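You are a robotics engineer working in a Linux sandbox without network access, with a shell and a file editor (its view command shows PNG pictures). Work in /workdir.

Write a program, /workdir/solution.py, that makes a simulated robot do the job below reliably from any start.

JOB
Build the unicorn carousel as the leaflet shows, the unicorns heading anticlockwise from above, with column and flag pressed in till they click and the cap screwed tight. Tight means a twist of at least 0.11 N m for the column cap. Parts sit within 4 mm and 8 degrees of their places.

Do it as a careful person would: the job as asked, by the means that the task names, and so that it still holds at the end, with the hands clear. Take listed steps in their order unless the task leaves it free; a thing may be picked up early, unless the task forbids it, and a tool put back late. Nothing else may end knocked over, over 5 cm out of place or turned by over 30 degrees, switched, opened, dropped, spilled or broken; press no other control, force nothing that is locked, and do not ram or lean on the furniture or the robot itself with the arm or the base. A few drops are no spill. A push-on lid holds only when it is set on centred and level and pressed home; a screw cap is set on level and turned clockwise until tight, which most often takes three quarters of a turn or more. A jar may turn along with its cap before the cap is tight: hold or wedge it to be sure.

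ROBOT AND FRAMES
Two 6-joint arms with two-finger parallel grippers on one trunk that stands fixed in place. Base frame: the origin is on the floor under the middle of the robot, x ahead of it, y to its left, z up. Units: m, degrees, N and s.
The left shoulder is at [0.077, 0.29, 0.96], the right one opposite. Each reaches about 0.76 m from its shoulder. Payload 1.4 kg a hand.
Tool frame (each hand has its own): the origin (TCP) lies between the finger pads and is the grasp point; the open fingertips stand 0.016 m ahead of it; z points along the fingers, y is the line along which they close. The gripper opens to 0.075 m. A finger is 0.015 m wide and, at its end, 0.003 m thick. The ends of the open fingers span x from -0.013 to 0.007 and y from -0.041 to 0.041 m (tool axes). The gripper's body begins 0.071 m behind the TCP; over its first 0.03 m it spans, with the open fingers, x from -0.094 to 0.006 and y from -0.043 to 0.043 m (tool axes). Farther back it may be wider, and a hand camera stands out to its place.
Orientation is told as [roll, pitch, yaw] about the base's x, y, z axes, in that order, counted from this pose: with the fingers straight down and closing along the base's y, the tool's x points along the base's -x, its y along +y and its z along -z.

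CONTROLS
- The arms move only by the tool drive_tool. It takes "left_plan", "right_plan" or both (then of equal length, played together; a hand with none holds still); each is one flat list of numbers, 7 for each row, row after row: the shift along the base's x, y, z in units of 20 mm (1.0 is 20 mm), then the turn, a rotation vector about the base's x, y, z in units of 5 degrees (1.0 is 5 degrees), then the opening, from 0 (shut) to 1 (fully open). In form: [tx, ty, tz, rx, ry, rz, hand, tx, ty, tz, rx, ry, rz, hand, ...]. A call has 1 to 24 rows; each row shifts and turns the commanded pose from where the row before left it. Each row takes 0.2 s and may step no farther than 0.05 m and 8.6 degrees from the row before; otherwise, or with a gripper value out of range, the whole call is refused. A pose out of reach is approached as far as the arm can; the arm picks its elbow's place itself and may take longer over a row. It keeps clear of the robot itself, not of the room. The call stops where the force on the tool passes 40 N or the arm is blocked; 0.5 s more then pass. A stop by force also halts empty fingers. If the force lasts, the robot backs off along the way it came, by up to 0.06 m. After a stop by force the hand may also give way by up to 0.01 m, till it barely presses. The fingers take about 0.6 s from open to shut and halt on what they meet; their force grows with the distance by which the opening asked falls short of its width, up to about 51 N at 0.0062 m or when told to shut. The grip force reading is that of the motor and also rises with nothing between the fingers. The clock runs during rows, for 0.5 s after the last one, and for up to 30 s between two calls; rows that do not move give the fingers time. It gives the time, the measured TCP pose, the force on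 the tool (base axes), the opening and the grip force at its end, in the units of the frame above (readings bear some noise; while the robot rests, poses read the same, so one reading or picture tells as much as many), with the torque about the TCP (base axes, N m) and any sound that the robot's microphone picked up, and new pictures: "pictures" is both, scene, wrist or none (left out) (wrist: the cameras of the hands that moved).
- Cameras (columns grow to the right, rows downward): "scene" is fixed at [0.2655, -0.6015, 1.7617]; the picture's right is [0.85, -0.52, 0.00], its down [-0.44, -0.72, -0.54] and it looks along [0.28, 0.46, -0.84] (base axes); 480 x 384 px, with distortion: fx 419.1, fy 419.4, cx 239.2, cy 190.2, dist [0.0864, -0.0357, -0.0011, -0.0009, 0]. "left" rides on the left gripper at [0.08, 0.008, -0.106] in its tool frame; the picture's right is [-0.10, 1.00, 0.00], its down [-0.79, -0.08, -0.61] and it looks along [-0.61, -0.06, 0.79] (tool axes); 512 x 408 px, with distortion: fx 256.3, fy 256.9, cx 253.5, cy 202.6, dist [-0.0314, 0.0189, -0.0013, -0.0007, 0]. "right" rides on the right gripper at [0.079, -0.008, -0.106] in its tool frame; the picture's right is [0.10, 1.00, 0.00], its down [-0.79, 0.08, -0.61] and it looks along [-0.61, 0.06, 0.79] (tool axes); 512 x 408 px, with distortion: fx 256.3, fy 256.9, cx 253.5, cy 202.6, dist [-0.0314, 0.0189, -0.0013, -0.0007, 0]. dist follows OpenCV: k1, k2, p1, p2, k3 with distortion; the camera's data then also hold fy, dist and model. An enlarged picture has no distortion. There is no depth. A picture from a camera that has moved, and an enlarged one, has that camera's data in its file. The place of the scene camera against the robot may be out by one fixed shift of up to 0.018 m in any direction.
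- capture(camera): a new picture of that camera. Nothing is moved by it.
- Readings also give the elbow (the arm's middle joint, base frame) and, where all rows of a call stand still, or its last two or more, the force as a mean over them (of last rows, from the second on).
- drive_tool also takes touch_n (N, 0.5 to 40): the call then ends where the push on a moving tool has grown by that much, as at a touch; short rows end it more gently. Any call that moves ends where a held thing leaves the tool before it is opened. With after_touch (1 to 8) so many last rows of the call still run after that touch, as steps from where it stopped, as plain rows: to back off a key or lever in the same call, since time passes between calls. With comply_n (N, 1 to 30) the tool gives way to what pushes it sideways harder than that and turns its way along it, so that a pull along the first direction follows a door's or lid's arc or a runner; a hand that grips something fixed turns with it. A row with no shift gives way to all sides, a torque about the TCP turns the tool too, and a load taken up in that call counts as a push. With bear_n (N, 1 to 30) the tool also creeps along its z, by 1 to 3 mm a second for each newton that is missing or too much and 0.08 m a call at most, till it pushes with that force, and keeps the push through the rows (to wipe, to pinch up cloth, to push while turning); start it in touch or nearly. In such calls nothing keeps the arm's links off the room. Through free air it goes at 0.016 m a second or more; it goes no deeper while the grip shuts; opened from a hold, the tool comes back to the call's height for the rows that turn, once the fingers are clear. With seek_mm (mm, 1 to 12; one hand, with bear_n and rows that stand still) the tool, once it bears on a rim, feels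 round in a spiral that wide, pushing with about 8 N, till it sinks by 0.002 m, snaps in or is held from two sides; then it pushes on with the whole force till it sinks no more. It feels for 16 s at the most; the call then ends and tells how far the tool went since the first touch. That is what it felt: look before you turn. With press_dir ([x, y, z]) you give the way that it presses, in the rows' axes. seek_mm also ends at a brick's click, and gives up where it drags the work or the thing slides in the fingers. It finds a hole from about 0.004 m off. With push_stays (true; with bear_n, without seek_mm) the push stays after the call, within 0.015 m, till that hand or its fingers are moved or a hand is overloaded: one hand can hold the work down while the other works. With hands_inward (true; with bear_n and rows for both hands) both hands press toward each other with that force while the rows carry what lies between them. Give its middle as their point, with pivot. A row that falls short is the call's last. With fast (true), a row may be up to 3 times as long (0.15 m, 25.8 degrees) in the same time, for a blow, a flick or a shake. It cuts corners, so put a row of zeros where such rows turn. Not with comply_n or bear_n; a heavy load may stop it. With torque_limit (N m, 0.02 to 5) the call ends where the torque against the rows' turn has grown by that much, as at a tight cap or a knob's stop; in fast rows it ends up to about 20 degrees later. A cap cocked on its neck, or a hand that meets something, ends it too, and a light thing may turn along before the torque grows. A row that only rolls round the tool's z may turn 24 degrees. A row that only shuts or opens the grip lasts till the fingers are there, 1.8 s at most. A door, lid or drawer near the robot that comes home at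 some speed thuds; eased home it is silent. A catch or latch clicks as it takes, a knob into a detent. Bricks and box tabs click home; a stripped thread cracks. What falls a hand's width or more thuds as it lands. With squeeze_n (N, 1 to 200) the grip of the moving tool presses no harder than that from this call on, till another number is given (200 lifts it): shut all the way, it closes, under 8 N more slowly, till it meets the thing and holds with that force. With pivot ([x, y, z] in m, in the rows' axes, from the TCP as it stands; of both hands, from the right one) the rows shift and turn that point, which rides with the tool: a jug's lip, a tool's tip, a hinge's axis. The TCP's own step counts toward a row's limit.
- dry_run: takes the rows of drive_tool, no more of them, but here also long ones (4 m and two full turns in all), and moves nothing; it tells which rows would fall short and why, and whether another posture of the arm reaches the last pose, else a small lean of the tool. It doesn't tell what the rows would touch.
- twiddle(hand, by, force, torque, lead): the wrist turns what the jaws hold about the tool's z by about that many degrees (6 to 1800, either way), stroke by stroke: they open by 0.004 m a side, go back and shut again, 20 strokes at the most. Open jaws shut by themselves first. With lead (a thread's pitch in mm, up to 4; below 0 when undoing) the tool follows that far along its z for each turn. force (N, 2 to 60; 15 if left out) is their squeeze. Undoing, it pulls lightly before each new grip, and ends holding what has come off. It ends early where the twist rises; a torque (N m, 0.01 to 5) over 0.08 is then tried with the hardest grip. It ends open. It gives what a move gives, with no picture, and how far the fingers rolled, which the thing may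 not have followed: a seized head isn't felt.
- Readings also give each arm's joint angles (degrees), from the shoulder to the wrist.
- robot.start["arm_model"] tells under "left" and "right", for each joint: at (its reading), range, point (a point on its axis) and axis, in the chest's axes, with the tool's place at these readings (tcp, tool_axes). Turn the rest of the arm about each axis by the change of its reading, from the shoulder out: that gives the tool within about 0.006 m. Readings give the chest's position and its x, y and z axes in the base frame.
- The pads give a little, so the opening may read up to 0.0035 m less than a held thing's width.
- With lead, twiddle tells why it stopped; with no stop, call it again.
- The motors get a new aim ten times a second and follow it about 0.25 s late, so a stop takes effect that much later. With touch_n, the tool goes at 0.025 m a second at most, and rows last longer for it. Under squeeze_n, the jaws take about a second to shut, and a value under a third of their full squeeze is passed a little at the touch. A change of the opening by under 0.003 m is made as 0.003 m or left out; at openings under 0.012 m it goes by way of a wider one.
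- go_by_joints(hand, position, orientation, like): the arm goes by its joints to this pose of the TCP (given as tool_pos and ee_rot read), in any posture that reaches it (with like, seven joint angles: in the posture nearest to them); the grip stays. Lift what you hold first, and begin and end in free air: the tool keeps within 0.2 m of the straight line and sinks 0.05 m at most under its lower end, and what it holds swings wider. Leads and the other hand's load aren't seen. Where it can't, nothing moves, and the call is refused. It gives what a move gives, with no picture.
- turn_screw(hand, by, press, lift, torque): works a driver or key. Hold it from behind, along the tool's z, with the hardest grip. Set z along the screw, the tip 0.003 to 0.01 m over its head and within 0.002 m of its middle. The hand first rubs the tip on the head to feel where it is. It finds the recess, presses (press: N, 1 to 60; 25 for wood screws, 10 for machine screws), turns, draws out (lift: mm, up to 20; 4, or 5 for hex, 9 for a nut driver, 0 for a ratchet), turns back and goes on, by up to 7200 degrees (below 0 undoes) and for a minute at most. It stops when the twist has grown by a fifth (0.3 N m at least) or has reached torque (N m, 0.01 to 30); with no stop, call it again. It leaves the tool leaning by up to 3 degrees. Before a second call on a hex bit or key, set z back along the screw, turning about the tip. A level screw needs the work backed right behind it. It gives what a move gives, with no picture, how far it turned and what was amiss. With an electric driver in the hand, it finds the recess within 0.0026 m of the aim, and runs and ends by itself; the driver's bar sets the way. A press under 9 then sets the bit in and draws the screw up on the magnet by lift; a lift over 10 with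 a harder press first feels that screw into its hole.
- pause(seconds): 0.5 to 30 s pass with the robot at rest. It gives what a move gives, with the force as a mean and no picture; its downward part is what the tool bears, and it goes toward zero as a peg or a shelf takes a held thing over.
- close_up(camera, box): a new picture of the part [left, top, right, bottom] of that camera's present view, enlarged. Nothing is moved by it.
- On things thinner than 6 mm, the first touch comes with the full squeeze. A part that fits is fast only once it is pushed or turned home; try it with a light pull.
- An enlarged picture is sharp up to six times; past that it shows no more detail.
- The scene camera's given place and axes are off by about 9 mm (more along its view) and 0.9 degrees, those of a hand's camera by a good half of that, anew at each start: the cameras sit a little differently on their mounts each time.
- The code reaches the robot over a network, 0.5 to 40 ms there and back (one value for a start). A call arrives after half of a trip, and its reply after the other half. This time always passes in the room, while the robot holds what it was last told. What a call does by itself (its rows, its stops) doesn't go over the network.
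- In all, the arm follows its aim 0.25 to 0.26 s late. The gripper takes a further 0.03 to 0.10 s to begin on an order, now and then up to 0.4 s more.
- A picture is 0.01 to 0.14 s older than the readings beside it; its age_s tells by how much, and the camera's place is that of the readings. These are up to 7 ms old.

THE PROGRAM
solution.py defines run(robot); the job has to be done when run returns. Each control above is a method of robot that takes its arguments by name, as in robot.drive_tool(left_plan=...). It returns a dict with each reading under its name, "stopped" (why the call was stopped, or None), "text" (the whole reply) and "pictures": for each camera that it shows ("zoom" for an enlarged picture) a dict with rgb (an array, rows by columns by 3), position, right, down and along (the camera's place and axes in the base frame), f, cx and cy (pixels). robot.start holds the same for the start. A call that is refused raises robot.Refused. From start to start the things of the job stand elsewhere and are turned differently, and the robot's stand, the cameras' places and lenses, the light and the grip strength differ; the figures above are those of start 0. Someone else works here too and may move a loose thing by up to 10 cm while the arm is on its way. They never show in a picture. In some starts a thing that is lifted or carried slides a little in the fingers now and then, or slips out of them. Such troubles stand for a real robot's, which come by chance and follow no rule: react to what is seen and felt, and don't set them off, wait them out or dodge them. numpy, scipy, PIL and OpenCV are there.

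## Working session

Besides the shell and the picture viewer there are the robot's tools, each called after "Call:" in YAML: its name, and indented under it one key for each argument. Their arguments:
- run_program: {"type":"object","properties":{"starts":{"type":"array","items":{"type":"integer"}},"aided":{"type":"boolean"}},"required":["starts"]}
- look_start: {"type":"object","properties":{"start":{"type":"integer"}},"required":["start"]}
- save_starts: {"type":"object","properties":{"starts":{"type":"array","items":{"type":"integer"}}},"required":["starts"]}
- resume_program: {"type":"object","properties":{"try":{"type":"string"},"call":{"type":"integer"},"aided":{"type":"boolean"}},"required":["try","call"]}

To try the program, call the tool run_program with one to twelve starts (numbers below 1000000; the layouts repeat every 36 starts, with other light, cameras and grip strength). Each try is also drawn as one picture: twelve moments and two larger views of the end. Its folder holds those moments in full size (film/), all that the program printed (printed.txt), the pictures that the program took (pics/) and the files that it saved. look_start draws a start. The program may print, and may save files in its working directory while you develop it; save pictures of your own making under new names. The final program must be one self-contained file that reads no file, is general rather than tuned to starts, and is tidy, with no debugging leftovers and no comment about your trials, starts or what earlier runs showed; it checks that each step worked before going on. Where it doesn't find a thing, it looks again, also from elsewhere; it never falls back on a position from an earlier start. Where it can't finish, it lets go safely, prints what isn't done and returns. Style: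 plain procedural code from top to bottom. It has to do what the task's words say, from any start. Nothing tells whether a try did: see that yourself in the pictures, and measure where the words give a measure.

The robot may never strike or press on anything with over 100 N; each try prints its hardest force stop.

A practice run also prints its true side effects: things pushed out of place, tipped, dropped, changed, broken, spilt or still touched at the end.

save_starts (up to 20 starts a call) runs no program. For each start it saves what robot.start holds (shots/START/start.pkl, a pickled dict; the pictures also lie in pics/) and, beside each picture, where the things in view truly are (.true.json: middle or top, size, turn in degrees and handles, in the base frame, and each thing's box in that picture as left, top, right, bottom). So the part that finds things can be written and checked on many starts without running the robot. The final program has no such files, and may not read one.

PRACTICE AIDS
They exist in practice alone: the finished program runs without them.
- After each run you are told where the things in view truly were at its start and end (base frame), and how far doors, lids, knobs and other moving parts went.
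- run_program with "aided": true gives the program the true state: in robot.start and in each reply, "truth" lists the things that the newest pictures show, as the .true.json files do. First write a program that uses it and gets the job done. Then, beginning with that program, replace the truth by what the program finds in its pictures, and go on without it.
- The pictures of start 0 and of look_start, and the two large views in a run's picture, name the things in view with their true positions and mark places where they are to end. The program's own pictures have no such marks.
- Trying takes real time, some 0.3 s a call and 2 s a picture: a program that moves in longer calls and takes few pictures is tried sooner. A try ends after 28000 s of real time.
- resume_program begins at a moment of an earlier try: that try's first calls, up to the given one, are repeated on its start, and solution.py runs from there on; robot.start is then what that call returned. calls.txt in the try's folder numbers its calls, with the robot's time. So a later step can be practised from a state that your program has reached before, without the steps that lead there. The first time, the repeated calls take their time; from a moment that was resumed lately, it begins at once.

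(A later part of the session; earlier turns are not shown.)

```bash
cd /workdir; wc -l src/*; ls runs | tail -20; cat src/10_poses* src/20_arm*
```

```text
   106 src/10_poses.py
   116 src/20_arm.py
   177 src/30_motion.py
   110 src/40_shapes.py
   154 src/45_parts.py
   164 src/50_room.py
   298 src/60_vision.py
   154 src/65_views.py
   329 src/70_search.py
   237 src/75_plans.py
   475 src/80_handling.py
   179 src/85_turning.py
   258 src/90_steps.py
    43 src/99_run.py
  2800 total
043_start5
044_start5
045_start5
046_start5
047_start5
048_start5
049_start5
050_start5
051_start5
052_start5
053_start5
054_start0
054_start3
055_start0
056_start0
057_start0
058_start0
058_start1
058_start2
058_start3
"""Build the unicorn carousel with two soft arms and their hand cameras.

The arms are first calibrated on the carousel's base. Every part is found by its colour and then
located by fitting its outline. Grasps and paths are sampled and checked against a model of the
table. While one hand brings a part to its place the other one watches, so that each fit is
aimed from two views. Poses are 4 x 4 matrices in the base frame; the tables of shapes are in mm.
"""
import itertools
from collections import namedtuple

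import cv2
import numpy as np
from numpy.linalg import inv, norm
from scipy.optimize import least_squares
from scipy.spatial.transform import Rotation

MM = 0.001
DEG = np.pi / 180
TABLE = 0.74
UP = np.array([0.0, 0.0, 1.0])
X, Y, Z = 0, 1, 2
RANDOM = np.random.default_rng(0)
WORLD = {"robot": None, "arms": [], "things": [], "built": [], "clicked": False}


class Trouble(Exception):
    """A step did not work out; it may be tried again."""


class Stopped(Trouble):
    """The robot ended a move early."""


# ---------------------------------------------------------------------------------------- poses

def shift(x=0.0, y=0.0, z=0.0):
    """Translations; like the other pose functions it takes arrays, too."""
    offset = np.stack(np.broadcast_arrays(x, y, z), -1)
    pose = np.tile(np.eye(4), offset.shape[:-1] + (1, 1))
    pose[..., :3, 3] = offset
    return pose


def turn(axis, angle):
    pose = shift(np.zeros_like(angle))
    i, j = (axis + 1) % 3, (axis + 2) % 3
    pose[..., i, i] = pose[..., j, j] = np.cos(angle)
    pose[..., j, i] = np.sin(angle)
    pose[..., i, j] = -np.sin(angle)
    return pose


def twist(vector):
    """The pose for a translation and a rotation vector."""
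    pose = shift(*vector[:3])
    pose[:3, :3] = Rotation.from_rotvec(vector[3:]).as_matrix()
    return pose


def difference(pose, origin):
    """Translation and rotation vector from origin to pose, in the base frame's axes."""
    spin = pose[..., :3, :3] @ np.swapaxes(origin[..., :3, :3], -1, -2)
    return np.concatenate([pose[..., :3, 3] - origin[..., :3, 3],
                           Rotation.from_matrix(spin).as_rotvec()], -1)


def nudged(pose, step):
    """The pose moved by a step as difference() tells it."""
    moved = twist(step) @ pose
    moved[:3, 3] = pose[:3, 3] + step[:3]
    return moved


def carry(pose, points):
    return np.asarray(points) @ np.swapaxes(pose[..., :3, :3], -1, -2) + (
        pose[..., :3, 3] if np.ndim(points) == 1 else pose[..., None, :3, 3])


def unit(vectors):
    return vectors / (norm(vectors, axis=-1, keepdims=True) + 1e-12)


def standing(point, axis=UP, front=(1.0, 0.01, 0.02)):
    """The pose at point with its z along axis and its x as near to front as can be."""
    axis = unit(np.asarray(axis, float))
    side = unit(np.cross(axis, front))
    pose = shift(*point)
    pose[:3, :3] = np.c_[np.cross(side, axis), side, axis]
    return pose


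def bearing(vector):
    return np.arctan2(vector[..., 1], vector[..., 0])


def wrapped(angle, period=2 * np.pi):
    return (angle + period / 2) % period - period / 2


def lean(pose, axis=UP):
    return np.arccos(np.clip(pose[..., :3, 2] @ axis, -1, 1))


def hand_pose(heading, tilt):
    """Fingers down, then tipped forward along the heading; the camera is on the near side."""
    return turn(Z, heading) @ turn(Y, np.pi - tilt)
# ------------------------------------------------------------------------------------ arm model

JOINT_AXES = (Z, Y, Y, Y, X, Z)
JOINT_STEPS = [shift(*step) for step in [
    (0, 0, 0), (0.02, 0, 0), (0, 0, 0.264), (-0.06, 0, 0.245), (0, 0, 0.074), (0, 0, 0)]]
TOOL_STEP = np.array([0.044, 0.0, 0.1663])
LOWEST = np.array([-143, -80, 26, -83, -83, -113]) * DEG
HIGHEST = np.array([143, 112, 165, 83, 83, 113]) * DEG
RESERVE = 4.6 * DEG                                                 # left beyond these ranges
LINK_MASSES = [(1, 1.4, (0, 0, 0.13)), (2, 1.0, (-0.05, 0, 0.12)), (3, 0.45, (0, 0, 0.05)),
               (4, 0.35, (0, 0, 0.02)), (5, 0.65, (0, 0, 0.07))]
STIFFNESS = np.array([80, 80, 80, 20, 10, 10])                      # N m per radian
FRICTION = np.array([0.35, 1.1, 0.7, 0.75, 0.5, 0.55]) * DEG        # lag behind the command
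SCATTER = np.array([0.1, 0.18, 0.16, 0.15, 0.16, 0.15]) * DEG       # of where a joint stops
SAG = np.array([0, 0.05, 0, 0.35, 0.9, 0]) * DEG                    # per N m, unseen by the motors
PLAY = np.array([0.16, 0.05, 0.03, 0.04, 0.08, 0.07]) * DEG
JAW = 0.075


def link_frames(root, joints):
    """The frames of the six links and of the tool."""
    frames = [root]
    for i, axis in enumerate(JOINT_AXES):
        frames.append(frames[-1] @ JOINT_STEPS[i] @ turn(axis, joints[..., i]))
    return np.stack(frames[1:] + [frames[-1] @ shift(*TOOL_STEP)], -3)


def tool_pose(root, joints):
    return link_frames(root, joints)[..., 6, :, :]


def solve_joints(root, tool):
    """Joint angles for tool poses; NaN where they are out of reach."""
    wrist = inv(root) @ tool @ shift(*-TOOL_STEP)
    swing = bearing(wrist[..., :3, 3])
    flat = turn(Z, -swing) @ wrist
    pitch = wrapped(np.arctan2(flat[..., 0, 2], flat[..., 2, 2]) - np.pi / 2) + np.pi / 2
    out = flat[..., 0, 3] - 0.02 - 0.074 * np.sin(pitch)
    high = flat[..., 2, 3] - 0.074 * np.cos(pitch)
    upper, fore = 0.264, np.hypot(0.06, 0.245)
    cosine = (out ** 2 + high ** 2 - upper ** 2 - fore ** 2) / (2 * upper * fore)
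    bend = np.arccos(np.where(abs(cosine) <= 1, cosine, np.nan))
    shoulder = np.arctan2(out, high) - np.arctan2(fore * np.sin(bend), upper + fore * cosine)
    elbow = bend + np.arctan2(0.06, 0.245)
    return np.stack([swing, shoulder, elbow, pitch - shoulder - elbow,
                     np.arcsin(np.clip(-flat[..., 1, 2], -1, 1)),
                     np.arctan2(flat[..., 1, 0], flat[..., 1, 1])], -1)


def leeway(joints):
    """How far the joints are from the ends of their ranges; negative if out of reach."""
    return np.nan_to_num(np.minimum(joints - LOWEST, HIGHEST - joints), nan=-1).min(-1)


def jacobian(frames, point):
    """How a point that rides on the tool shifts and turns with each joint."""
    axes = np.stack([frames[..., i, :3, axis] for i, axis in enumerate(JOINT_AXES)], -2)
    shifts = np.cross(axes, point[..., None, :] - frames[..., :6, :3, 3])
    return np.swapaxes(np.concatenate([shifts, axes], -1), -1, -2)


def weight_torques(joints):
    frames = link_frames(np.eye(4), joints)
    return sum(-9.81 * mass * jacobian(frames, carry(frames[..., link, :, :], centre))[..., 2, :]
               * (np.arange(6) <= link) for link, mass, centre in LINK_MASSES)


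def bent(arm, joints):
    """By how much the links stand off from what the motors read."""
    return arm["offset"] + arm["sag"] * weight_torques(joints)


def posture(arm):
    return arm["read"] + bent(arm, arm["read"]) - arm["play"] * arm["slack"]


def tool_now(arm):
    return tool_pose(arm["root"], posture(arm))


def other(arm):
    return next(one for one in WORLD["arms"] if one is not arm)


def read_tool(reply, side):
    pose = shift(*reply[side + "_tool_pos"])
    pose[:3, :3] = Rotation.from_euler("xyz", reply[side + "_ee_rot"], degrees=True).as_matrix()
    return pose @ turn(Y, np.pi)


def read_joints(arm, reply):
    """The motors' angles, refined by the tool pose, which is told with more digits."""
    told, flip = np.array(reply[arm["side"] + "_joint angles"]), -arm["sign"]
    joints = np.array([flip * told[0], told[1], told[3], told[4],
                       flip * (told[5] - 90), flip * told[6]]) * DEG
    frames = link_frames(arm["stand"], joints)
    scale = np.repeat([0.1 * MM, 0.1 * DEG, 0.1 * DEG, 0.1 * DEG], 3)
    matrix = np.r_[jacobian(frames, frames[6, :3, 3]), np.eye(6)] / scale[:, None]
    error = np.r_[difference(read_tool(reply, arm["side"]), frames[6]), np.zeros(6)] / scale
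    return joints + np.linalg.lstsq(matrix, error, rcond=None)[0]


def new_arm(side, sign, start):
    picture = start["pictures"][side]
    camera = standing(picture["position"], picture["along"], picture["right"])
    mount = inv(read_tool(start, side)) @ camera
    stand = shift(0.06, 0.3 * sign, 0.96)
    arm = {"side": side, "sign": sign, "stand": stand, "root": stand, "mount": mount,
           "given mount": mount, "offset": np.zeros(6), "sag": SAG, "play": PLAY,
           "slack": np.zeros(6), "lag": np.array([-FRICTION, FRICTION]), "opening": JAW,
           "width": JAW, "held": None, "grip": np.eye(4), "grey": np.full(3, 125, np.float32),
           "lens": {key: picture[key] for key in ("f", "cx", "cy")},
           "size": np.array(picture["rgb"].shape[1::-1])}
    arm["read"] = read_joints(arm, start)
    arm["command"] = arm["read"].copy()
    return arm
```

```bash
cd /workdir; cat src/30_motion*
```

```text
# --------------------------------------------------------------------------------------- motion

def take_readings(reply):
    for arm in WORLD["arms"]:
        joints = read_joints(arm, reply)
        arm["slack"] = np.clip(arm["slack"] + (joints - arm["read"]) / arm["play"], -1, 1)
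        arm["read"] = joints
        arm["width"] = reply[arm["side"] + "_grip_width"]
        arm["wrench"] = np.r_[reply[arm["side"] + "_force"], reply[arm["side"] + "_moment"]]
        if arm["held"]:
            arm["held"].update(pose=tool_now(arm) @ arm["grip"], squash=squash_in(arm))
    WORLD["clicked"] |= "snap" in reply.get("text", "")
    WORLD["reply"] = reply  #D


def squash_in(arm):
    """How the jaws press a thin-walled part out of shape, in its own frame."""
    thing = arm["held"]
    narrow = (arm["width"] / MM + 0.8) / HOLDS[thing["kind"]][0] if thing["kind"] in THIN else 1
    narrow = np.clip(narrow, 0.7, 1)
    frame = standing(thing["shape"]["middle"], arm["grip"][1, :3], UP + 0.01)
    return frame @ np.diag([narrow ** -0.28, narrow ** -0.28, narrow, 1]) @ inv(frame)


def drive(arm, commands, **options):
    """Send joint commands, a row or more for each, and give the wrist time to come to rest."""
    if np.isnan(commands).any():
        raise Trouble(f"a place is out of the {arm['side']} arm's reach")
    joints = [arm["command"]]
    for command in np.clip([*commands, commands[-1], commands[-1]], LOWEST - RESERVE, HIGHEST + RESERVE):
        step = difference(*tool_pose(arm["stand"], np.array([command, joints[-1]])))
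        count = int(max(norm(step[:3]) / 0.04, norm(step[3:]) / (7 * DEG),
                        abs(command - joints[-1]).max() / (9 * DEG))) + 1
        joints.extend(np.linspace(joints[-1], command, count + 1)[1:])
    poses = tool_pose(arm["stand"], np.array(joints))
    steps = difference(poses[1:], poses[:-1]) / np.repeat([0.02, 5 * DEG], 3)
    rows = np.c_[steps, np.full(len(steps), arm["opening"] / JAW)]
    for first in range(0, len(rows), 24):
        plan = rows[first:first + 24]
        reply = WORLD["robot"].drive_tool(**{arm["side"] + "_plan": plan.ravel().tolist()},
                                          **options)
        arm["command"] = joints[first + len(plan)]
        take_readings(reply)
        trace(arm, plan, reply)  #D
        if reply["stopped"]:
            for one in WORLD["arms"]:
                one["command"] = one["read"].copy()
            raise Stopped(f"the {arm['side']} arm was stopped")
        if "out of reach" in reply["text"]:
            command_anew(arm, reply)
            raise Trouble(f"the {arm['side']} arm fell short")


def command_anew(arm, reply):
    """Make the commanded pose, which is not known after a row that fell short, the measured one."""
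    arm["command"] = arm["read"].copy()
    try:
        take_readings(WORLD["robot"].go_by_joints(
            hand=arm["side"], position=reply[arm["side"] + "_tool_pos"],
            orientation=reply[arm["side"] + "_ee_rot"], like=reply[arm["side"] + "_joint angles"]))
    except WORLD["robot"].Refused:
        say("go_by_joints refused")  #D
        pass


def lag_for(arm, way):
    """How far the command has to lead joints that move this way (+1 or -1), or rest (0)."""
    return arm["lag"].mean(0) + way * (arm["lag"][1] - arm["lag"][0]) / 2


def give_for(arm, joints, point, force, torque=(0, 0, 0)):
    """How far the command has to lead the joints to put a force on a point of the tool."""
    frames = link_frames(arm["root"], joints)
    torques = np.r_[force, torque] @ jacobian(frames, carry(frames[..., 6, :, :], point))
    return torques * (1 / STIFFNESS + arm["sag"])


def load_for(arm, joints):
    weight = WEIGHTS.get(arm["held"]["kind"], 0) if arm["held"] else 0
    return give_for(arm, joints, np.zeros(3), weight * UP) if weight else 0


def command_for(arm, joints, way):
    return joints - bent(arm, joints) + arm["play"] * way + lag_for(arm, way) + load_for(arm, joints)


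def learn_lag(arm, way):
    """Update the lags of the joints that have just come to rest after moving this way."""
    lag = arm["command"] - arm["read"] - load_for(arm, posture(arm))
    error = np.clip(lag - lag_for(arm, way), -DEG, DEG) * abs(way)
    _DBG.setdefault("lags", []).append((arm["side"], arm["read"], way, lag, bool(arm["held"])))  #D
    arm["lag"] += error * np.array([0.35 - 0.15 * way, 0.35 + 0.15 * way])


def ways_along(path):
    """Which way each joint has last moved, at each of a path's postures after the first."""
    anchor, ways = path[0], [np.zeros(6)]
    for joints in path[1:]:
        moving = abs(joints - anchor) > 0.2 * DEG
        ways.append(np.where(moving, np.sign(joints - anchor), ways[-1]))
        anchor = np.where(moving, joints, anchor)
    return ways[1:]


def follow(arm, path, pace=0.035, learn=True):
    """Move through the postures of a path, gently at both ends; pace is the longest row."""
    path = np.vstack([posture(arm), path])
    if np.isnan(path).any():
        raise Trouble(f"a way is out of the {arm['side']} arm's reach")
    hops = difference(*[tool_pose(arm["root"], ends) for ends in (path[1:], path[:-1])])
    lengths = np.maximum(norm(hops[:, :3], axis=1), 0.3 * abs(np.diff(path, axis=0)).max(1))
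    marks = np.r_[0, np.cumsum(lengths + 1e-9)]
    count = int(marks[-1] / pace) + 3
    speed = np.minimum(np.minimum(np.arange(count) + 0.8, np.arange(count)[::-1] + 0.4), 2)
    where = np.cumsum(speed) / speed.sum() * marks[-1]
    rows = np.stack([np.interp(where, marks, column) for column in path.T], 1)
    ways = ways_along([path[0], *rows])
    drive(arm, [command_for(arm, row, way) for row, way in zip(rows, ways)])
    if learn:
        learn_lag(arm, ways[-1] * (ways[-1] * (path[-1] - rows[len(rows) // 2]) > 0.7 * DEG))


def line(arm, start, end):
    """The postures along a straight line between two tool poses."""
    step = difference(end, start)
    count = int(max(norm(step[:3]) / 0.01, norm(step[3:]) / (4 * DEG))) + 2
    poses = np.array([nudged(start, step * part) for part in np.linspace(0, 1, count)])
    joints = solve_joints(arm["root"], poses)
    if leeway(joints).min() < -3.5 * DEG:
        raise Trouble("a straight move is out of reach")
    return joints


def glide(arm, goal, pace=0.012, learn=True):
    follow(arm, line(arm, tool_now(arm), goal)[1:], pace, learn)


def settle(arm, goal, point, tolerance, tries=8):
    """Bring a point that rides on the tool precisely to where the goal pose puts it.

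    Sticking joints cannot make small steps and stop with some scatter. So as few joints as
    will do are moved, each from a little way off, until the readings are within the tolerance
    (three shifts and three turns in the base frame's axes).
    """
    for _ in range(tries):
        joints = posture(arm)
        frames = link_frames(arm["root"], joints)
        here = frames[6] @ shift(*point)
        error = difference(goal @ shift(*point), here) / tolerance
        if abs(error).max() < 1:
            return
        effect = jacobian(frames, here[:3, 3])
        scaled = effect / np.asarray(tolerance)[:, None]
        options = []
        for chosen in np.array(list(itertools.product((0, 1), repeat=6))[1:]):
            part = scaled * chosen
            change = np.linalg.solve(part.T @ part + np.eye(6) / (4 * DEG) ** 2, part.T @ error)
            cost = norm(error - part @ change) ** 2 + norm(part * SCATTER) ** 2
            options.append((cost, change, chosen))
        _, change, chosen = min(options, key=lambda option: option[0])
        short = abs(change) < 0.6 * DEG
        rising = short & (abs(effect[2]) > 0.1)
        way = np.where(rising, -np.sign(effect[2]), np.sign(change)) * chosen
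        end = command_for(arm, joints + change, way)
        start = np.where(short, command_for(arm, joints + change - way * 0.7 * DEG, -way),
                         command_for(arm, joints, way))
        start = np.where(chosen, start, end)
        drive(arm, [start] * (1 + short[chosen > 0].any())
              + [start + (end - start) * part for part in (0.45, 0.75, 0.92, 1)])
        if _DBG.get("settle"): say("    e", md(error * tolerance), "want", dg(change), "miss", dg(posture(arm) - joints - change), "lag", dg(arm["command"] - arm["read"]))  #D
        arm["slack"] = np.where(chosen, way, arm["slack"])
        learn_lag(arm, way)


def set_jaws(arm, opening, **options):
    arm["opening"] = float(np.clip(opening, 0, JAW))
    drive(arm, [arm["command"]], **options)
```

```bash
cd /workdir; cat src/40_shapes* src/45_parts* src/50_room*
```

```text
# --------------------------------------------------------------------------------------- shapes

def lathe(profile, at=(0, 0), hides=True):
    """A turned surface. Rows are r, z and, with a 0, that no edge shows there; up the outside."""
    rows = np.array([(*row, 1)[:3] for row in profile], float)
    points, centres = rows[:, :2] * MM, np.tile(np.array(at) * MM, (len(rows), 1))
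    normals = unit(np.diff(points, axis=0)[:, ::-1] * [1, -1])
    outward = unit(np.r_[normals[:1], normals[1:] + normals[:-1], normals[-1:]])
    return {"faces": list(np.c_[centres[1:], points[:-1], points[1:]]) if hides else [],
            "rims": list(np.c_[centres, points, outward][(rows[:, 2] > 0) & (rows[:, 0] > 0)])}


def prism(corners, half, pose=np.eye(4), parts=("lines", "blocks")):
    """A plate with its corners (x, z) anticlockwise; it has edges and, if convex, hides things."""
    flat = np.array(corners, float)
    front, back = [carry(pose, np.insert(flat, 1, y, axis=1) * MM) for y in (-half, half)]
    ahead = np.roll(front, -1, axis=0)
    across = unit(back[0] - front[0])
    normals = np.r_[unit(np.cross(across, ahead - front)), [-across, across]]
    levels = np.sum(normals * np.r_[front, front[:1], back[:1]], axis=1)
    lines = np.r_[np.c_[front, ahead], np.c_[back, np.roll(back, -1, axis=0)], np.c_[front, back]]
    made = {"lines": list(lines), "blocks": [np.c_[normals, levels]]}
    return {part: made[part] for part in parts}


def rod(radius, low, high, at=(0, 0)):
    """A cylinder to keep clear of: middle, half sizes of its core, and radius."""
    return {"solids": [np.array([*at, (low + high) / 2, 0, 0, (high - low) / 2, radius]) * MM]}


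def box(low, high):
    """A box to keep clear of."""
    low, high = np.array(low), np.array(high)
    return {"solids": [np.r_[(low + high) / 2, (high - low) / 2, 0] * MM]}


def plank(low, high):
    """A box that also has an outline."""
    corners = [(low[0], low[2]), (high[0], low[2]), (high[0], high[2]), (low[0], high[2])]
    middle = shift(y=(low[1] + high[1]) / 2 * MM)
    return {**prism(corners, (high[1] - low[1]) / 2, middle), **box(low, high)}


def circle(radius, height, count=12):
    angles = np.arange(count) * 2 * np.pi / count
    return np.c_[radius * np.cos(angles), radius * np.sin(angles), np.full(count, height)]


def square(half, height):
    points = circle(1, 0, 32)
    return points * half / abs(points).max(1, keepdims=True) + [0, 0, height]


def lattice(*axes):
    return np.array(list(itertools.product(*axes)), float)


def balls(start, end, radius):
    """A row of spheres that stands for something that is moved."""
    count = int(np.ceil(norm(np.subtract(end, start)) / (1.4 * radius))) + 1
    return {"balls": list(np.c_[np.linspace(start, end, count), np.full(count, radius)] * MM)}


def hoop(span, height, radius):
    centres = circle(span, height, int(5 * span / radius) + 1)
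    return {"balls": list(np.insert(centres, 3, radius, axis=1) * MM)}


def painted(colour, *points):
    """Points that show this colour from wherever they are seen."""
    return {"paint": [(colour, np.vstack(points) * MM)]}


def corners_of(solid):
    """Points that span a box or a cylinder."""
    if solid[6]:
        return solid[:3] + np.r_[circle(solid[6], -solid[5], 16), circle(solid[6], solid[5], 16)]
    return solid[:3] + solid[3:6] * lattice(*[(-1, 1)] * 3)


def joined(*pieces, **more):
    shape = {key: [row for piece in pieces for row in piece.get(key, [])]
             for key in ("faces", "rims", "lines", "blocks", "solids", "balls", "paint")}
    shape["balls"] = np.reshape(shape["balls"], (-1, 4))
    if shape["solids"]:
        corners = np.vstack([corners_of(solid) for solid in shape["solids"]])
        middle = (corners.min(0) + corners.max(0)) / 2
        shape.update(corners=corners, middle=middle, radius=norm(corners - middle, axis=1).max(),
                     height=corners[:, 2].max())
    return {**shape, **more}


def new_thing(kind, pose):
    thing = {"kind": kind, "shape": SHAPES[kind], "pose": pose, "lean": np.eye(4),
             "squash": np.eye(4),
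             "placed": False, "sure": False}
    WORLD["things"].append(thing)
    return thing


def middle_of(thing):
    return carry(thing["pose"], thing["shape"]["middle"])


def things_of(*kinds):
    return [thing for thing in WORLD["things"] if thing["kind"] in kinds]


def all_but(*things):
    return [thing for thing in WORLD["things"] if not any(thing is one for one in things)]
HOLES = [(56, 0), (0, 56), (-56, 0), (0, -56)]
RACK_HOLES = [(-61, y) for y in (-75, -25, 25, 75)]
UNICORN_PEGS = [(-95, y) for y in (-50, 0, 50, 100)]
BOARD = 8.5
COAT = np.r_[lattice((-16, -5, 6, 17), (-3, 3), (18, 29)), [(-23, 0, 4), (22, 0, 4), (27, 0, 42)]]
HAIR = [(-26, 0, 25), (-28, 0, 18), (9, 0, 44), (12, 0, 50)]
SLAB = plank((-140, -135, 0), (140, 135, BOARD))


def straw_shape(length, colour):
    return joined(
        lathe([(3.3, 1), (4.4, 0), (5.9, 0), (5.9, length), (4.4, length), (3.3, length - 1),
               (3.3, 1, 0)]),
        rod(6, 0, length), balls((0, 0, 6), (0, 0, length - 6), 6.5),
        painted(colour, *[circle(4, z, 4) for z in np.linspace(2, length - 2, 4)]), rests=(0, 90))


def unicorn_shape(*paints):
    blocks = [[(-21, 13.5), (21, 13.5), (21, 32), (-21, 32)],
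              [(-27, 0), (-22.3, 0), (-11, 16.5), (-22.9, 20)],
              [(20.1, 0), (25.4, 0), (20.3, 21), (10.7, 16)],
              [(10.3, 31), (22.4, 31), (22.3, 44), (20.5, 50.5), (12.6, 51.3)],
              [(18.5, 41.4), (30.1, 37.4), (32.6, 40.9), (20.7, 50.6)]]
    return joined(
        prism([(-27, 0), (-22.3, 0), (-13, 13.5), (12.2, 13.5), (20.1, 0), (25.4, 0), (20.3, 21),
               (22.4, 31), (22.3, 40.1), (30.1, 37.4), (32.6, 40.9), (20.7, 50.6), (12.6, 51.3),
               (10.3, 32), (-21, 32), (-21, 21), (-22.9, 20)], 5.85, parts=["lines"]),
        *[prism(corners, 5.85, parts=["blocks"]) for corners in blocks],
        prism([(6.4, 31.8), (9.5, 32), (16.1, 51.1), (13.5, 54.3), (7.1, 45.3)], 2.5),
        prism([(-30.8, 14.2), (-26.9, 12.6), (-21.1, 23.1), (-21.1, 31.3), (-28, 28.5)], 2.8),
        lathe([(4, 32, 0), (3.2, 32)], hides=False),
        box((-31, -6, 0), (25, 6, 32)), box((6, -6, 32), (33, 6, 60)),
        balls((-25, 0, 23), (16, 0, 23), 8), balls((-22, 0, 6), (-22, 0, 6), 7),
        balls((21, 0, 6), (21, 0, 6), 7), balls((15, 0, 40), (25, 0, 48), 9),
        *paints, rests=(0, 90, -90))


SHAPES = {
    "base": joined(
        lathe([(0, 0), (62, 0), (62, 17.6), (58, 21.7), (3.9, 21.7), (3.9, 44.6), (2.7, 46),
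               (0, 46)]),
        rod(62, 0, 22), rod(4, 22, 46), painted("purple", circle(58, 4), circle(55, 20)),
        rests=[0], level=True),
    "disc": joined(
        lathe([(4.2, 1.4), (5.6, 0), (24.7, 0), (24.7, 10), (5.6, 10), (4.2, 8.6), (4.2, 1.4, 0)]),
        rod(25, 0, 10), hoop(20, 5, 5.5), painted("white", circle(22, 10), circle(13, 10, 6)),
        surround=circle(40, 0), rests=[0]),
    "deck": joined(
        lathe([(4.3, 0, 0), (75, 0), (75, 15), (25.5, 15), (25.5, 31), (23.45, 31), (22.25, 29.8),
               (22.25, 15, 0), (4.3, 15), (4.3, 0, 0)]),
        *[lathe([(4, 15, 0), (3.1, 15)], hole, hides=False) for hole in HOLES],
        rod(75, 0, 15), rod(25.5, 15, 31), hoop(67.5, 7.5, 8), hoop(40, 7.5, 8),
        painted("teal", circle(72, 3), circle(72, 13)), rests=[0]),
    "hole": joined(lathe([(4, 15, 0), (3.1, 15)], hides=False), rod(4, 3, 15)),
    "column": joined(
        lathe([(0, 0), (21, 0, 0), (22.1, 3.9), (22.1, 108.8), (17.7, 121, 0), (13.5, 128, 0),
               (16.7, 129.6), (12.9, 130, 0), (12.9, 159), (0, 159)]),
        rod(22.2, 0, 115), rod(18, 115, 131), rod(13.5, 131, 159),
        balls((0, 0, 22), (0, 0, 105), 23), hoop(17, 5, 5), balls((0, 0, 130), (0, 0, 146), 15),
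        painted("pink", *[circle(19, z, 8) for z in (7, 40, 73, 106)]),
        rests=(0, 90), yaws=(0, 180)),
    "pole": joined(
        lathe([(0, 0), (2, 0), (3, 1, 0), (3, 123), (2, 124), (0, 124)]), rod(3, 0, 124),
        balls((0, 0, 3), (0, 0, 121), 3.5), painted("gold", lattice([0], [0], range(22, 124, 9))),
        rests=[90]),
    "short straw": straw_shape(19.4, "orange"),
    "long straw": straw_shape(40, "blue"),
    "purple unicorn": unicorn_shape(painted("purple", COAT)),
    "white unicorn": unicorn_shape(painted("pink", HAIR), painted("white", COAT)),
    "canopy": joined(
        lathe([(80, 0), (80, 17.7), (23.5, 44), (16.3, 45.8), (16.3, 56), (13.8, 56), (13.8, 40, 0)]),
        rod(80, 0, 22), rod(68, 22, 28), rod(55, 28, 34), rod(42, 34, 40), rod(29, 40, 45),
        rod(16.3, 45, 56), hoop(72, 9, 9), hoop(45, 24, 9),
        painted("pink", circle(76, 15, 15), circle(50, 30, 9)), rests=(0, 180)),
    "cap": joined(
        lathe([(13.5, 0), (16.1, 0), (16.1, 12.1, 0), (15.3, 12.9), (5.95, 12.9), (5.95, 22.8),
               (3.9, 22.8), (2.57, 21.5), (2.57, 10, 0)]),
        rod(16.1, 0, 13), rod(6, 13, 23), hoop(10, 6.5, 6.5), balls((0, 0, 17), (0, 0, 17), 7),
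        painted("red", circle(14, 2, 8), circle(14, 11, 8), circle(4, 21, 4)),
        rests=(0, 90, 150), yaws=(0, 180)),
    "crown": joined(
        lathe([(17, 1.2), (18.2, 0, 0), (19.55, 0), (19.55, 15, 0), (17, 15), (17, 1.2, 0)]),
        *[prism([(-6.7, 15), (6.7, 15), (0, 24.7)], 1, turn(Z, 45 * DEG * k) @ shift(y=18.3 * MM))
          for k in range(8)],
        rod(19.6, 0, 25), hoop(13, 7, 7), hoop(13, 18, 7),
        painted("gold", circle(18, 3), circle(18, 13)),
        rests=(0, 90, 180), yaws=(0, 11, 22, 34, 180)),
    "flag": joined(
        lathe([(0, 0), (1.4, 0), (2.5, 1, 0), (2.5, 16, 0), (3.9, 16), (6, 18), (6, 28.2),
               (3.9, 30.1), (2.5, 30.1, 0), (2.5, 58), (0, 58)]),
        prism([(2, 38.1), (33.9, 47.2), (2, 56.1)], 0.7),
        rod(2.5, 0, 58), rod(6, 16, 30), box((2, -1, 38), (18, 1, 56)), box((18, -1, 43), (34, 1, 52)),
        balls((0, 0, 3), (0, 0, 55), 3), balls((0, 0, 23), (0, 0, 23), 7),
        balls((8, 0, 47), (29, 0, 47), 4),
        painted("blue", circle(4, 19, 4), circle(4, 27, 4),
                [(6, 0, 42), (6, 0, 52), (12, 0, 47), (19, 0, 47), (26, 0, 47)]),
        painted("wood", lattice([0], [0], (3, 8, 13, 34, 45, 55))), rests=(95, -95)),
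    "board": joined(
        SLAB, painted("wood", square(128, BOARD)), surround=square(152, 0),
        rests=[0], yaws=(0, 90), level=True),
    "pole board": joined(
        SLAB, plank((-74, -90, BOARD), (-48, 90, 26.7)),
        *[rod(3, BOARD, 17, (-111, y)) for _, y in RACK_HOLES], level=True),
    "unicorn board": joined(
        SLAB, plank((-68, -113, BOARD), (-42, -87, 20)),
        *[rod(3, BOARD, 30, peg) for peg in UNICORN_PEGS],
        painted("purple", [(x + along, y, 34) for x, y in UNICORN_PEGS for along in (-15, 0, 15)]),
        level=True),
    "leaflet": joined(
        plank((-210, -1, 0), (210, 1, 305)),
        painted("white", lattice(range(-200, 201, 50), [0], (8, 100, 190, 298))),
        surround=lattice(range(-200, 201, 50), [-15], [-10]), rests=[-30], level=True),
    "stand": joined(box((-200, -490, 0), (160, 490, 893)), rod(45, 893, 975, (60, 300)),
                    rod(45, 893, 975, (60, -300))),
    "walls": joined(box((-800, -900, -700), (700, -710, 900)), box((-800, 850, -700), (700, 950, 900)),
                    box((240, -900, 420), (700, 900, 900))),
    "carousel": joined(rod(80, 0, 165), rod(22, 165, 225)),
    "unknown": joined(box((160, -900, 700), (1200, 900, 880)), box((680, -330, 700), (1200, 330, 1020))),
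}

# How each part is held: its width, the stretch of its axis that the pads may take, the squeeze
# in N and, unless it is round, the directions from which the hand may come.
HOLDS = {"disc": (49.4, 0, 10, 20), "deck": (51, 16, 31, 40), "column": (44.2, 45, 105, 20),
         "pole": (6, 35, 122, 15), "short straw": (11.8, 0, 19.4, 10), "long straw": (11.8, 0, 40, 10),
         "purple unicorn": (11.7, 14, 32, 10, (0, 180)), "white unicorn": (11.7, 14, 32, 10, (0, 180)),
         "canopy": (32.6, 46, 56, 1), "cap": (32.2, 0, 12, 6), "crown": (39.1, 0, 15, 4),
         "flag": (12, 18, 28, 30)}
WEIGHTS = {"deck": 2.0, "column": 0.7, "canopy": 0.6}
REVERSIBLE = ("disc", "pole", "short straw", "long straw")
CLICKING = ("column", "flag")
THIN = ("column", "canopy", "cap", "crown")

# How each part goes on its carrier: the heights in the carrier's frame at which it is seated, is
# let go, meets the carrier and is clear of it; the height of the place on the part that meets it;
# how exactly that has to be aimed; and the forces with which it is pushed home, one after another.
Fit = namedtuple("Fit", "seated released meets clear mouth slack forces")
FITS = {"disc": Fit(21.7, 21.7, 46, 46, 0, 0.6, (1, 2, 3)),
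        "deck": Fit(31.1, 31.1, 46, 46, 0, 0.6, (2, 4, 6)),
        "column": Fit(18, 18, 33, 34, 0, 0.7, (19, 21, 24, 27)),
        "pole": Fit(3, 3, 15, 15, 0, 0.65, (1, 1.5, 2)),
        "short straw": Fit(12, 80, 124, 124, 0, 0.6, ()),
        "long straw": Fit(12, 80, 124, 124, 0, 0.6, ()),
        "purple unicorn": Fit(17.9, 85.5, 110.5, 124, 13.5, 0.65, ()),
        "white unicorn": Fit(38.5, 85.5, 110.5, 124, 13.5, 0.65, ()),
        "canopy": Fit(91.3, 119, 119, 159, 40, 0.6, ()),
        "cap": Fit(155.5, 155.5, 159, 159, 0, 0.6, (0, 0.5, 1)),
        "crown": Fit(135.2, 140, 162.9, 173, 0, 0.6, (0.5, 1, 2)),
        "flag": Fit(10, 10, 22.8, 22.8, 0, 0.6, (8, 12, 16, 20, 25))}

ANCHORS = ("base", "deck", "column", "canopy", "cap")
# By how many mm and degrees parts may stand off their seats.
LOOSENESS = {"deck": (0.25, (0.6, 0.6, 3)), "pole": (0.4, (3, 3, 0.1)),
             "canopy": (0.5, 0.7), "cap": ((0.3, 0.3, 1.5), 0.5),
             "purple unicorn": (0.4, (2, 2, 5)), "white unicorn": (0.4, (2, 2, 5))}
# ------------------------------------------------------------------------------------ clearance

FAR = 0.04
FINGER = joined(*[balls((front, half, z), (back, half, z), radius) for z, front, back, half, radius
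                  in [(13.5, 4.5, -4.5, 1.5, 2.5), (8, 4, -10, 2, 3), (1, 3, -17, 2.5, 4),
                      (-8, 2, -26, 3.5, 5), (-19, 1, -37, 5.5, 6.5), (-31, -1, -49, 8, 9),
                      (-45, -3, -64, 10, 11), (-60, -4, -84, 12, 13)]],
                balls((3, 9, -26), (3, 22, -63), 5.5))["balls"]
PALM = joined(balls((-4, -28, -76), (-4, 28, -76), 11),
              *[balls((-2, y, -76), (-86, y, -76), 9) for y in (-36, 36)],
              *[balls((-14, y, -86), (-76, y, -84), 17) for y in (-28, 0, 28)],
              balls((-44, 0, -110), (-44, 0, -180), 31), balls((-5, 0, -113), (60, 0, -115), 10),
              balls((87, 0, -115), (87, 0, -115), 24))["balls"]
IN_VIEW = 2 * len(FINGER) + 33
LINK_BALLS = [(3, joined(balls((0, 0, 0), (0, 0, 0), 42), balls((-70, 0, 74), (-50, 0, 74), 38))),
              (2, joined(balls((-60, 0, 60), (-60, 0, 220), 38))),
              (1, joined(balls((0, 0, 110), (0, 0, 264), 48)))]
ARM_SOLIDS = [(6, joined(box((-96, -62, -98), (8, 62, -30)), box((-50, -48, -30), (8, 48, 17)),
                         rod(31, -200, -95, (-44, 0)), box((-20, -8, -122), (70, 8, -106)),
                         rod(24, -135, -95, (87, 0)))),
              (3, joined(box((-100, -35, -38), (38, 35, 108)))),
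              (2, joined(box((-95, -36, -40), (30, 36, 80)), rod(36, 60, 245, (-60, 0)))),
              (1, joined(rod(45, -40, 300)))]


def hand_balls(opening):
    """Spheres (x, y, z, radius) that fill the hand; the camera's come last."""
    sides = np.repeat([1, -1, 0], [len(FINGER), len(FINGER), len(PALM)])[:, None] * [0, 0.5, 0, 0]
    return np.r_[FINGER, FINGER * [1, -1, 1, 1], PALM] + np.multiply.outer(opening, sides)


def arm_balls(arm, joints, opening):
    frames = link_frames(arm["root"], joints)
    groups = [(6, hand_balls(opening))] + [(link, shape["balls"]) for link, shape in LINK_BALLS]
    return np.concatenate([moved_balls(frames[..., link, :, :], rows) for link, rows in groups], -2)


def moved_balls(pose, rows):
    centres = carry(pose, rows[..., :3])
    return np.concatenate([centres, np.broadcast_to(rows[..., 3:], centres.shape[:-1] + (1,))], -1)


def arm_things(arm, joints=None):
    """The arm as obstacles for the other one."""
    frames = link_frames(arm["root"], posture(arm) if joints is None else joints)
    return [{"shape": shape, "pose": frames[link], "berth": 0.02} for link, shape in ARM_SOLIDS]


def gaps(spheres, obstacles, floor=TABLE):
    """The least distance, up to FAR, from each set of spheres to the table and the obstacles."""
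    flat = spheres.reshape(-1, 4)
    order = np.argsort(flat[:, 2] - flat[:, 3])
    centres, radii = flat[order, :3], flat[order, 3]
    lows = centres[:, 2] - radii
    least = np.minimum(lows - floor, FAR)
    for thing in obstacles:
        pose, shape, berth = thing["pose"], thing["shape"], thing.get("berth", 0)
        middle, span = middle_of(thing), shape["radius"] + berth + FAR
        count = np.searchsorted(lows, middle[2] + span)
        apart = centres[:count] - middle
        near = np.flatnonzero(np.einsum("ij,ij->i", apart, apart) < (span + radii[:count]) ** 2)
        if not len(near):
            continue
        local = (centres[near] - pose[:3, 3]) @ pose[:3, :3]
        for solid in shape["solids"]:
            x, y, z = (abs(local - solid[:3]) - solid[3:6]).T
            side = (np.hypot(np.maximum(x, 0), np.maximum(y, 0))
                    + np.minimum(np.maximum(x, y), 0) - solid[6])
            distance = (np.hypot(np.maximum(side, 0), np.maximum(z, 0))
                        + np.minimum(np.maximum(side, z), 0))
            least[near] = np.minimum(least[near], distance - radii[near] - berth)
    result = np.empty(len(flat))
    result[order] = least
    return result.reshape(spheres.shape[:-1]).min(-1)


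def own_gap(arm, joints):
    """The distance from the hand's body to the same arm's upper arm."""
    frames = link_frames(arm["root"], joints)
    x, y, z = np.moveaxis(carry(inv(frames[:, 1]) @ frames[:, 6], PALM[:, :3]), -1, 0)
    return (np.sqrt(x * x + y * y + (z - np.clip(z, 0, 0.264)) ** 2) - PALM[:, 3]).min(-1) - 0.05


def room(arm, joints, obstacles=None):
    """The clearance of the arm, and of what it holds, at these postures."""
    if obstacles is None:
        obstacles = all_but(arm["held"]) + arm_things(other(arm))
    spheres = arm_balls(arm, joints, arm["width"])
    if arm["held"]:
        load = moved_balls(tool_pose(arm["root"], joints) @ arm["grip"],
                           arm["held"]["shape"]["balls"])
        spheres = np.concatenate([spheres, load], -2)
    return np.minimum(gaps(spheres, obstacles), own_gap(arm, joints))


def free_way(arm, start, end):
    """Whether the straight way between two postures is clear; near tight ends less room will do."""
    distance = 0.45 * abs(end - start).max()
    part = np.linspace(0, 1, int(distance / 0.012) + 2)
    rooms = room(arm, start + part[:, None] * (end - start))
    needed = np.minimum(rooms[0] + 0.12 * distance * part, rooms[-1] + 0.12 * distance * (1 - part))
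    return bool((rooms > np.minimum(needed - 2 * MM, 0.022)).all())


def escape(arm, joints):
    """Small steps that lead from a posture in a tight spot out into the open."""
    path, gap = [joints], room(arm, joints[None])[0]
    for _ in range(20):
        if gap > 0.026:
            break
        tool = tool_pose(arm["root"], path[-1])
        size = np.clip(gap, 5 * MM, 0.015) * np.repeat([1, 2], 3)
        steps = np.r_[np.c_[RANDOM.normal(0, 1, (60, 3)), np.zeros((60, 3))], RANDOM.normal(0, 1, (60, 6))]
        options = solve_joints(arm["root"], np.array([nudged(tool, step) for step in unit(steps) * size]))
        options = options[leeway(options) > min(leeway(path[-1]), 0)]
        rooms = np.r_[room(arm, options), gap]
        if rooms.argmax() < len(options):
            path, gap = path + [options[rooms.argmax()]], rooms.max()
    return path


def join_up(arm, start, goal):
    """A clear path between two postures in the open, or None: paths grow from both ends."""
    if free_way(arm, start, goal):
        return [start, goal]
    grown = [[start]], [[goal]]
    for number, spread in enumerate(np.repeat([10, 20, 35, 20, 45, 20, 45], 2) * DEG):
        own, far = grown[number % 2], grown[1 - number % 2]
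        tips, aims = [np.array([path[-1] for path in paths]) for paths in (own, far)]
        stops = RANDOM.choice(tips, 120)
        rise = shift(*RANDOM.uniform((-0.08, -0.05, 0), (0.03, 0.05, 0.16), (30, 3)).T)
        stops[:30] = solve_joints(arm["root"], rise @ tool_pose(arm["root"], stops[:30]))
        stops[30:] += (RANDOM.uniform(0, 0.7, (90, 1)) * (RANDOM.choice(aims, 90) - stops[30:])
                       + RANDOM.normal(0, spread, (90, 6)))
        stops = stops[leeway(stops) > 0]
        stops = stops[room(arm, stops) > 0.028]
        for stop in sorted(stops, key=lambda stop: norm(stop - start) + norm(stop - goal))[:24]:
            path = own[norm(tips - stop, axis=1).argmin()]
            if free_way(arm, path[-1], stop):
                own.append(path + [stop])
                for i in norm(aims - stop, axis=1).argsort()[:2]:
                    if free_way(arm, stop, aims[i]):
                        return (own[-1] + far[i][::-1])[::1 - 2 * (number % 2)]
    return None


def find_way(arm, goal):
    """A clear path to a posture, or None."""
    away, back = escape(arm, posture(arm)), escape(arm, goal)
    between = join_up(arm, away[-1], back[-1])
    if between is None:
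        return None
    path = away[:-1] + between + back[::-1][1:]
    for i in range(len(path) - 2, 0, -1):
        if free_way(arm, path[i - 1], path[i + 1]):
            del path[i]
    return path[1:]


def travel(arm, goal):
    path = find_way(arm, goal)
    if path is None:
        raise Trouble(f"no clear way for the {arm['side']} arm")
    follow(arm, path)
```

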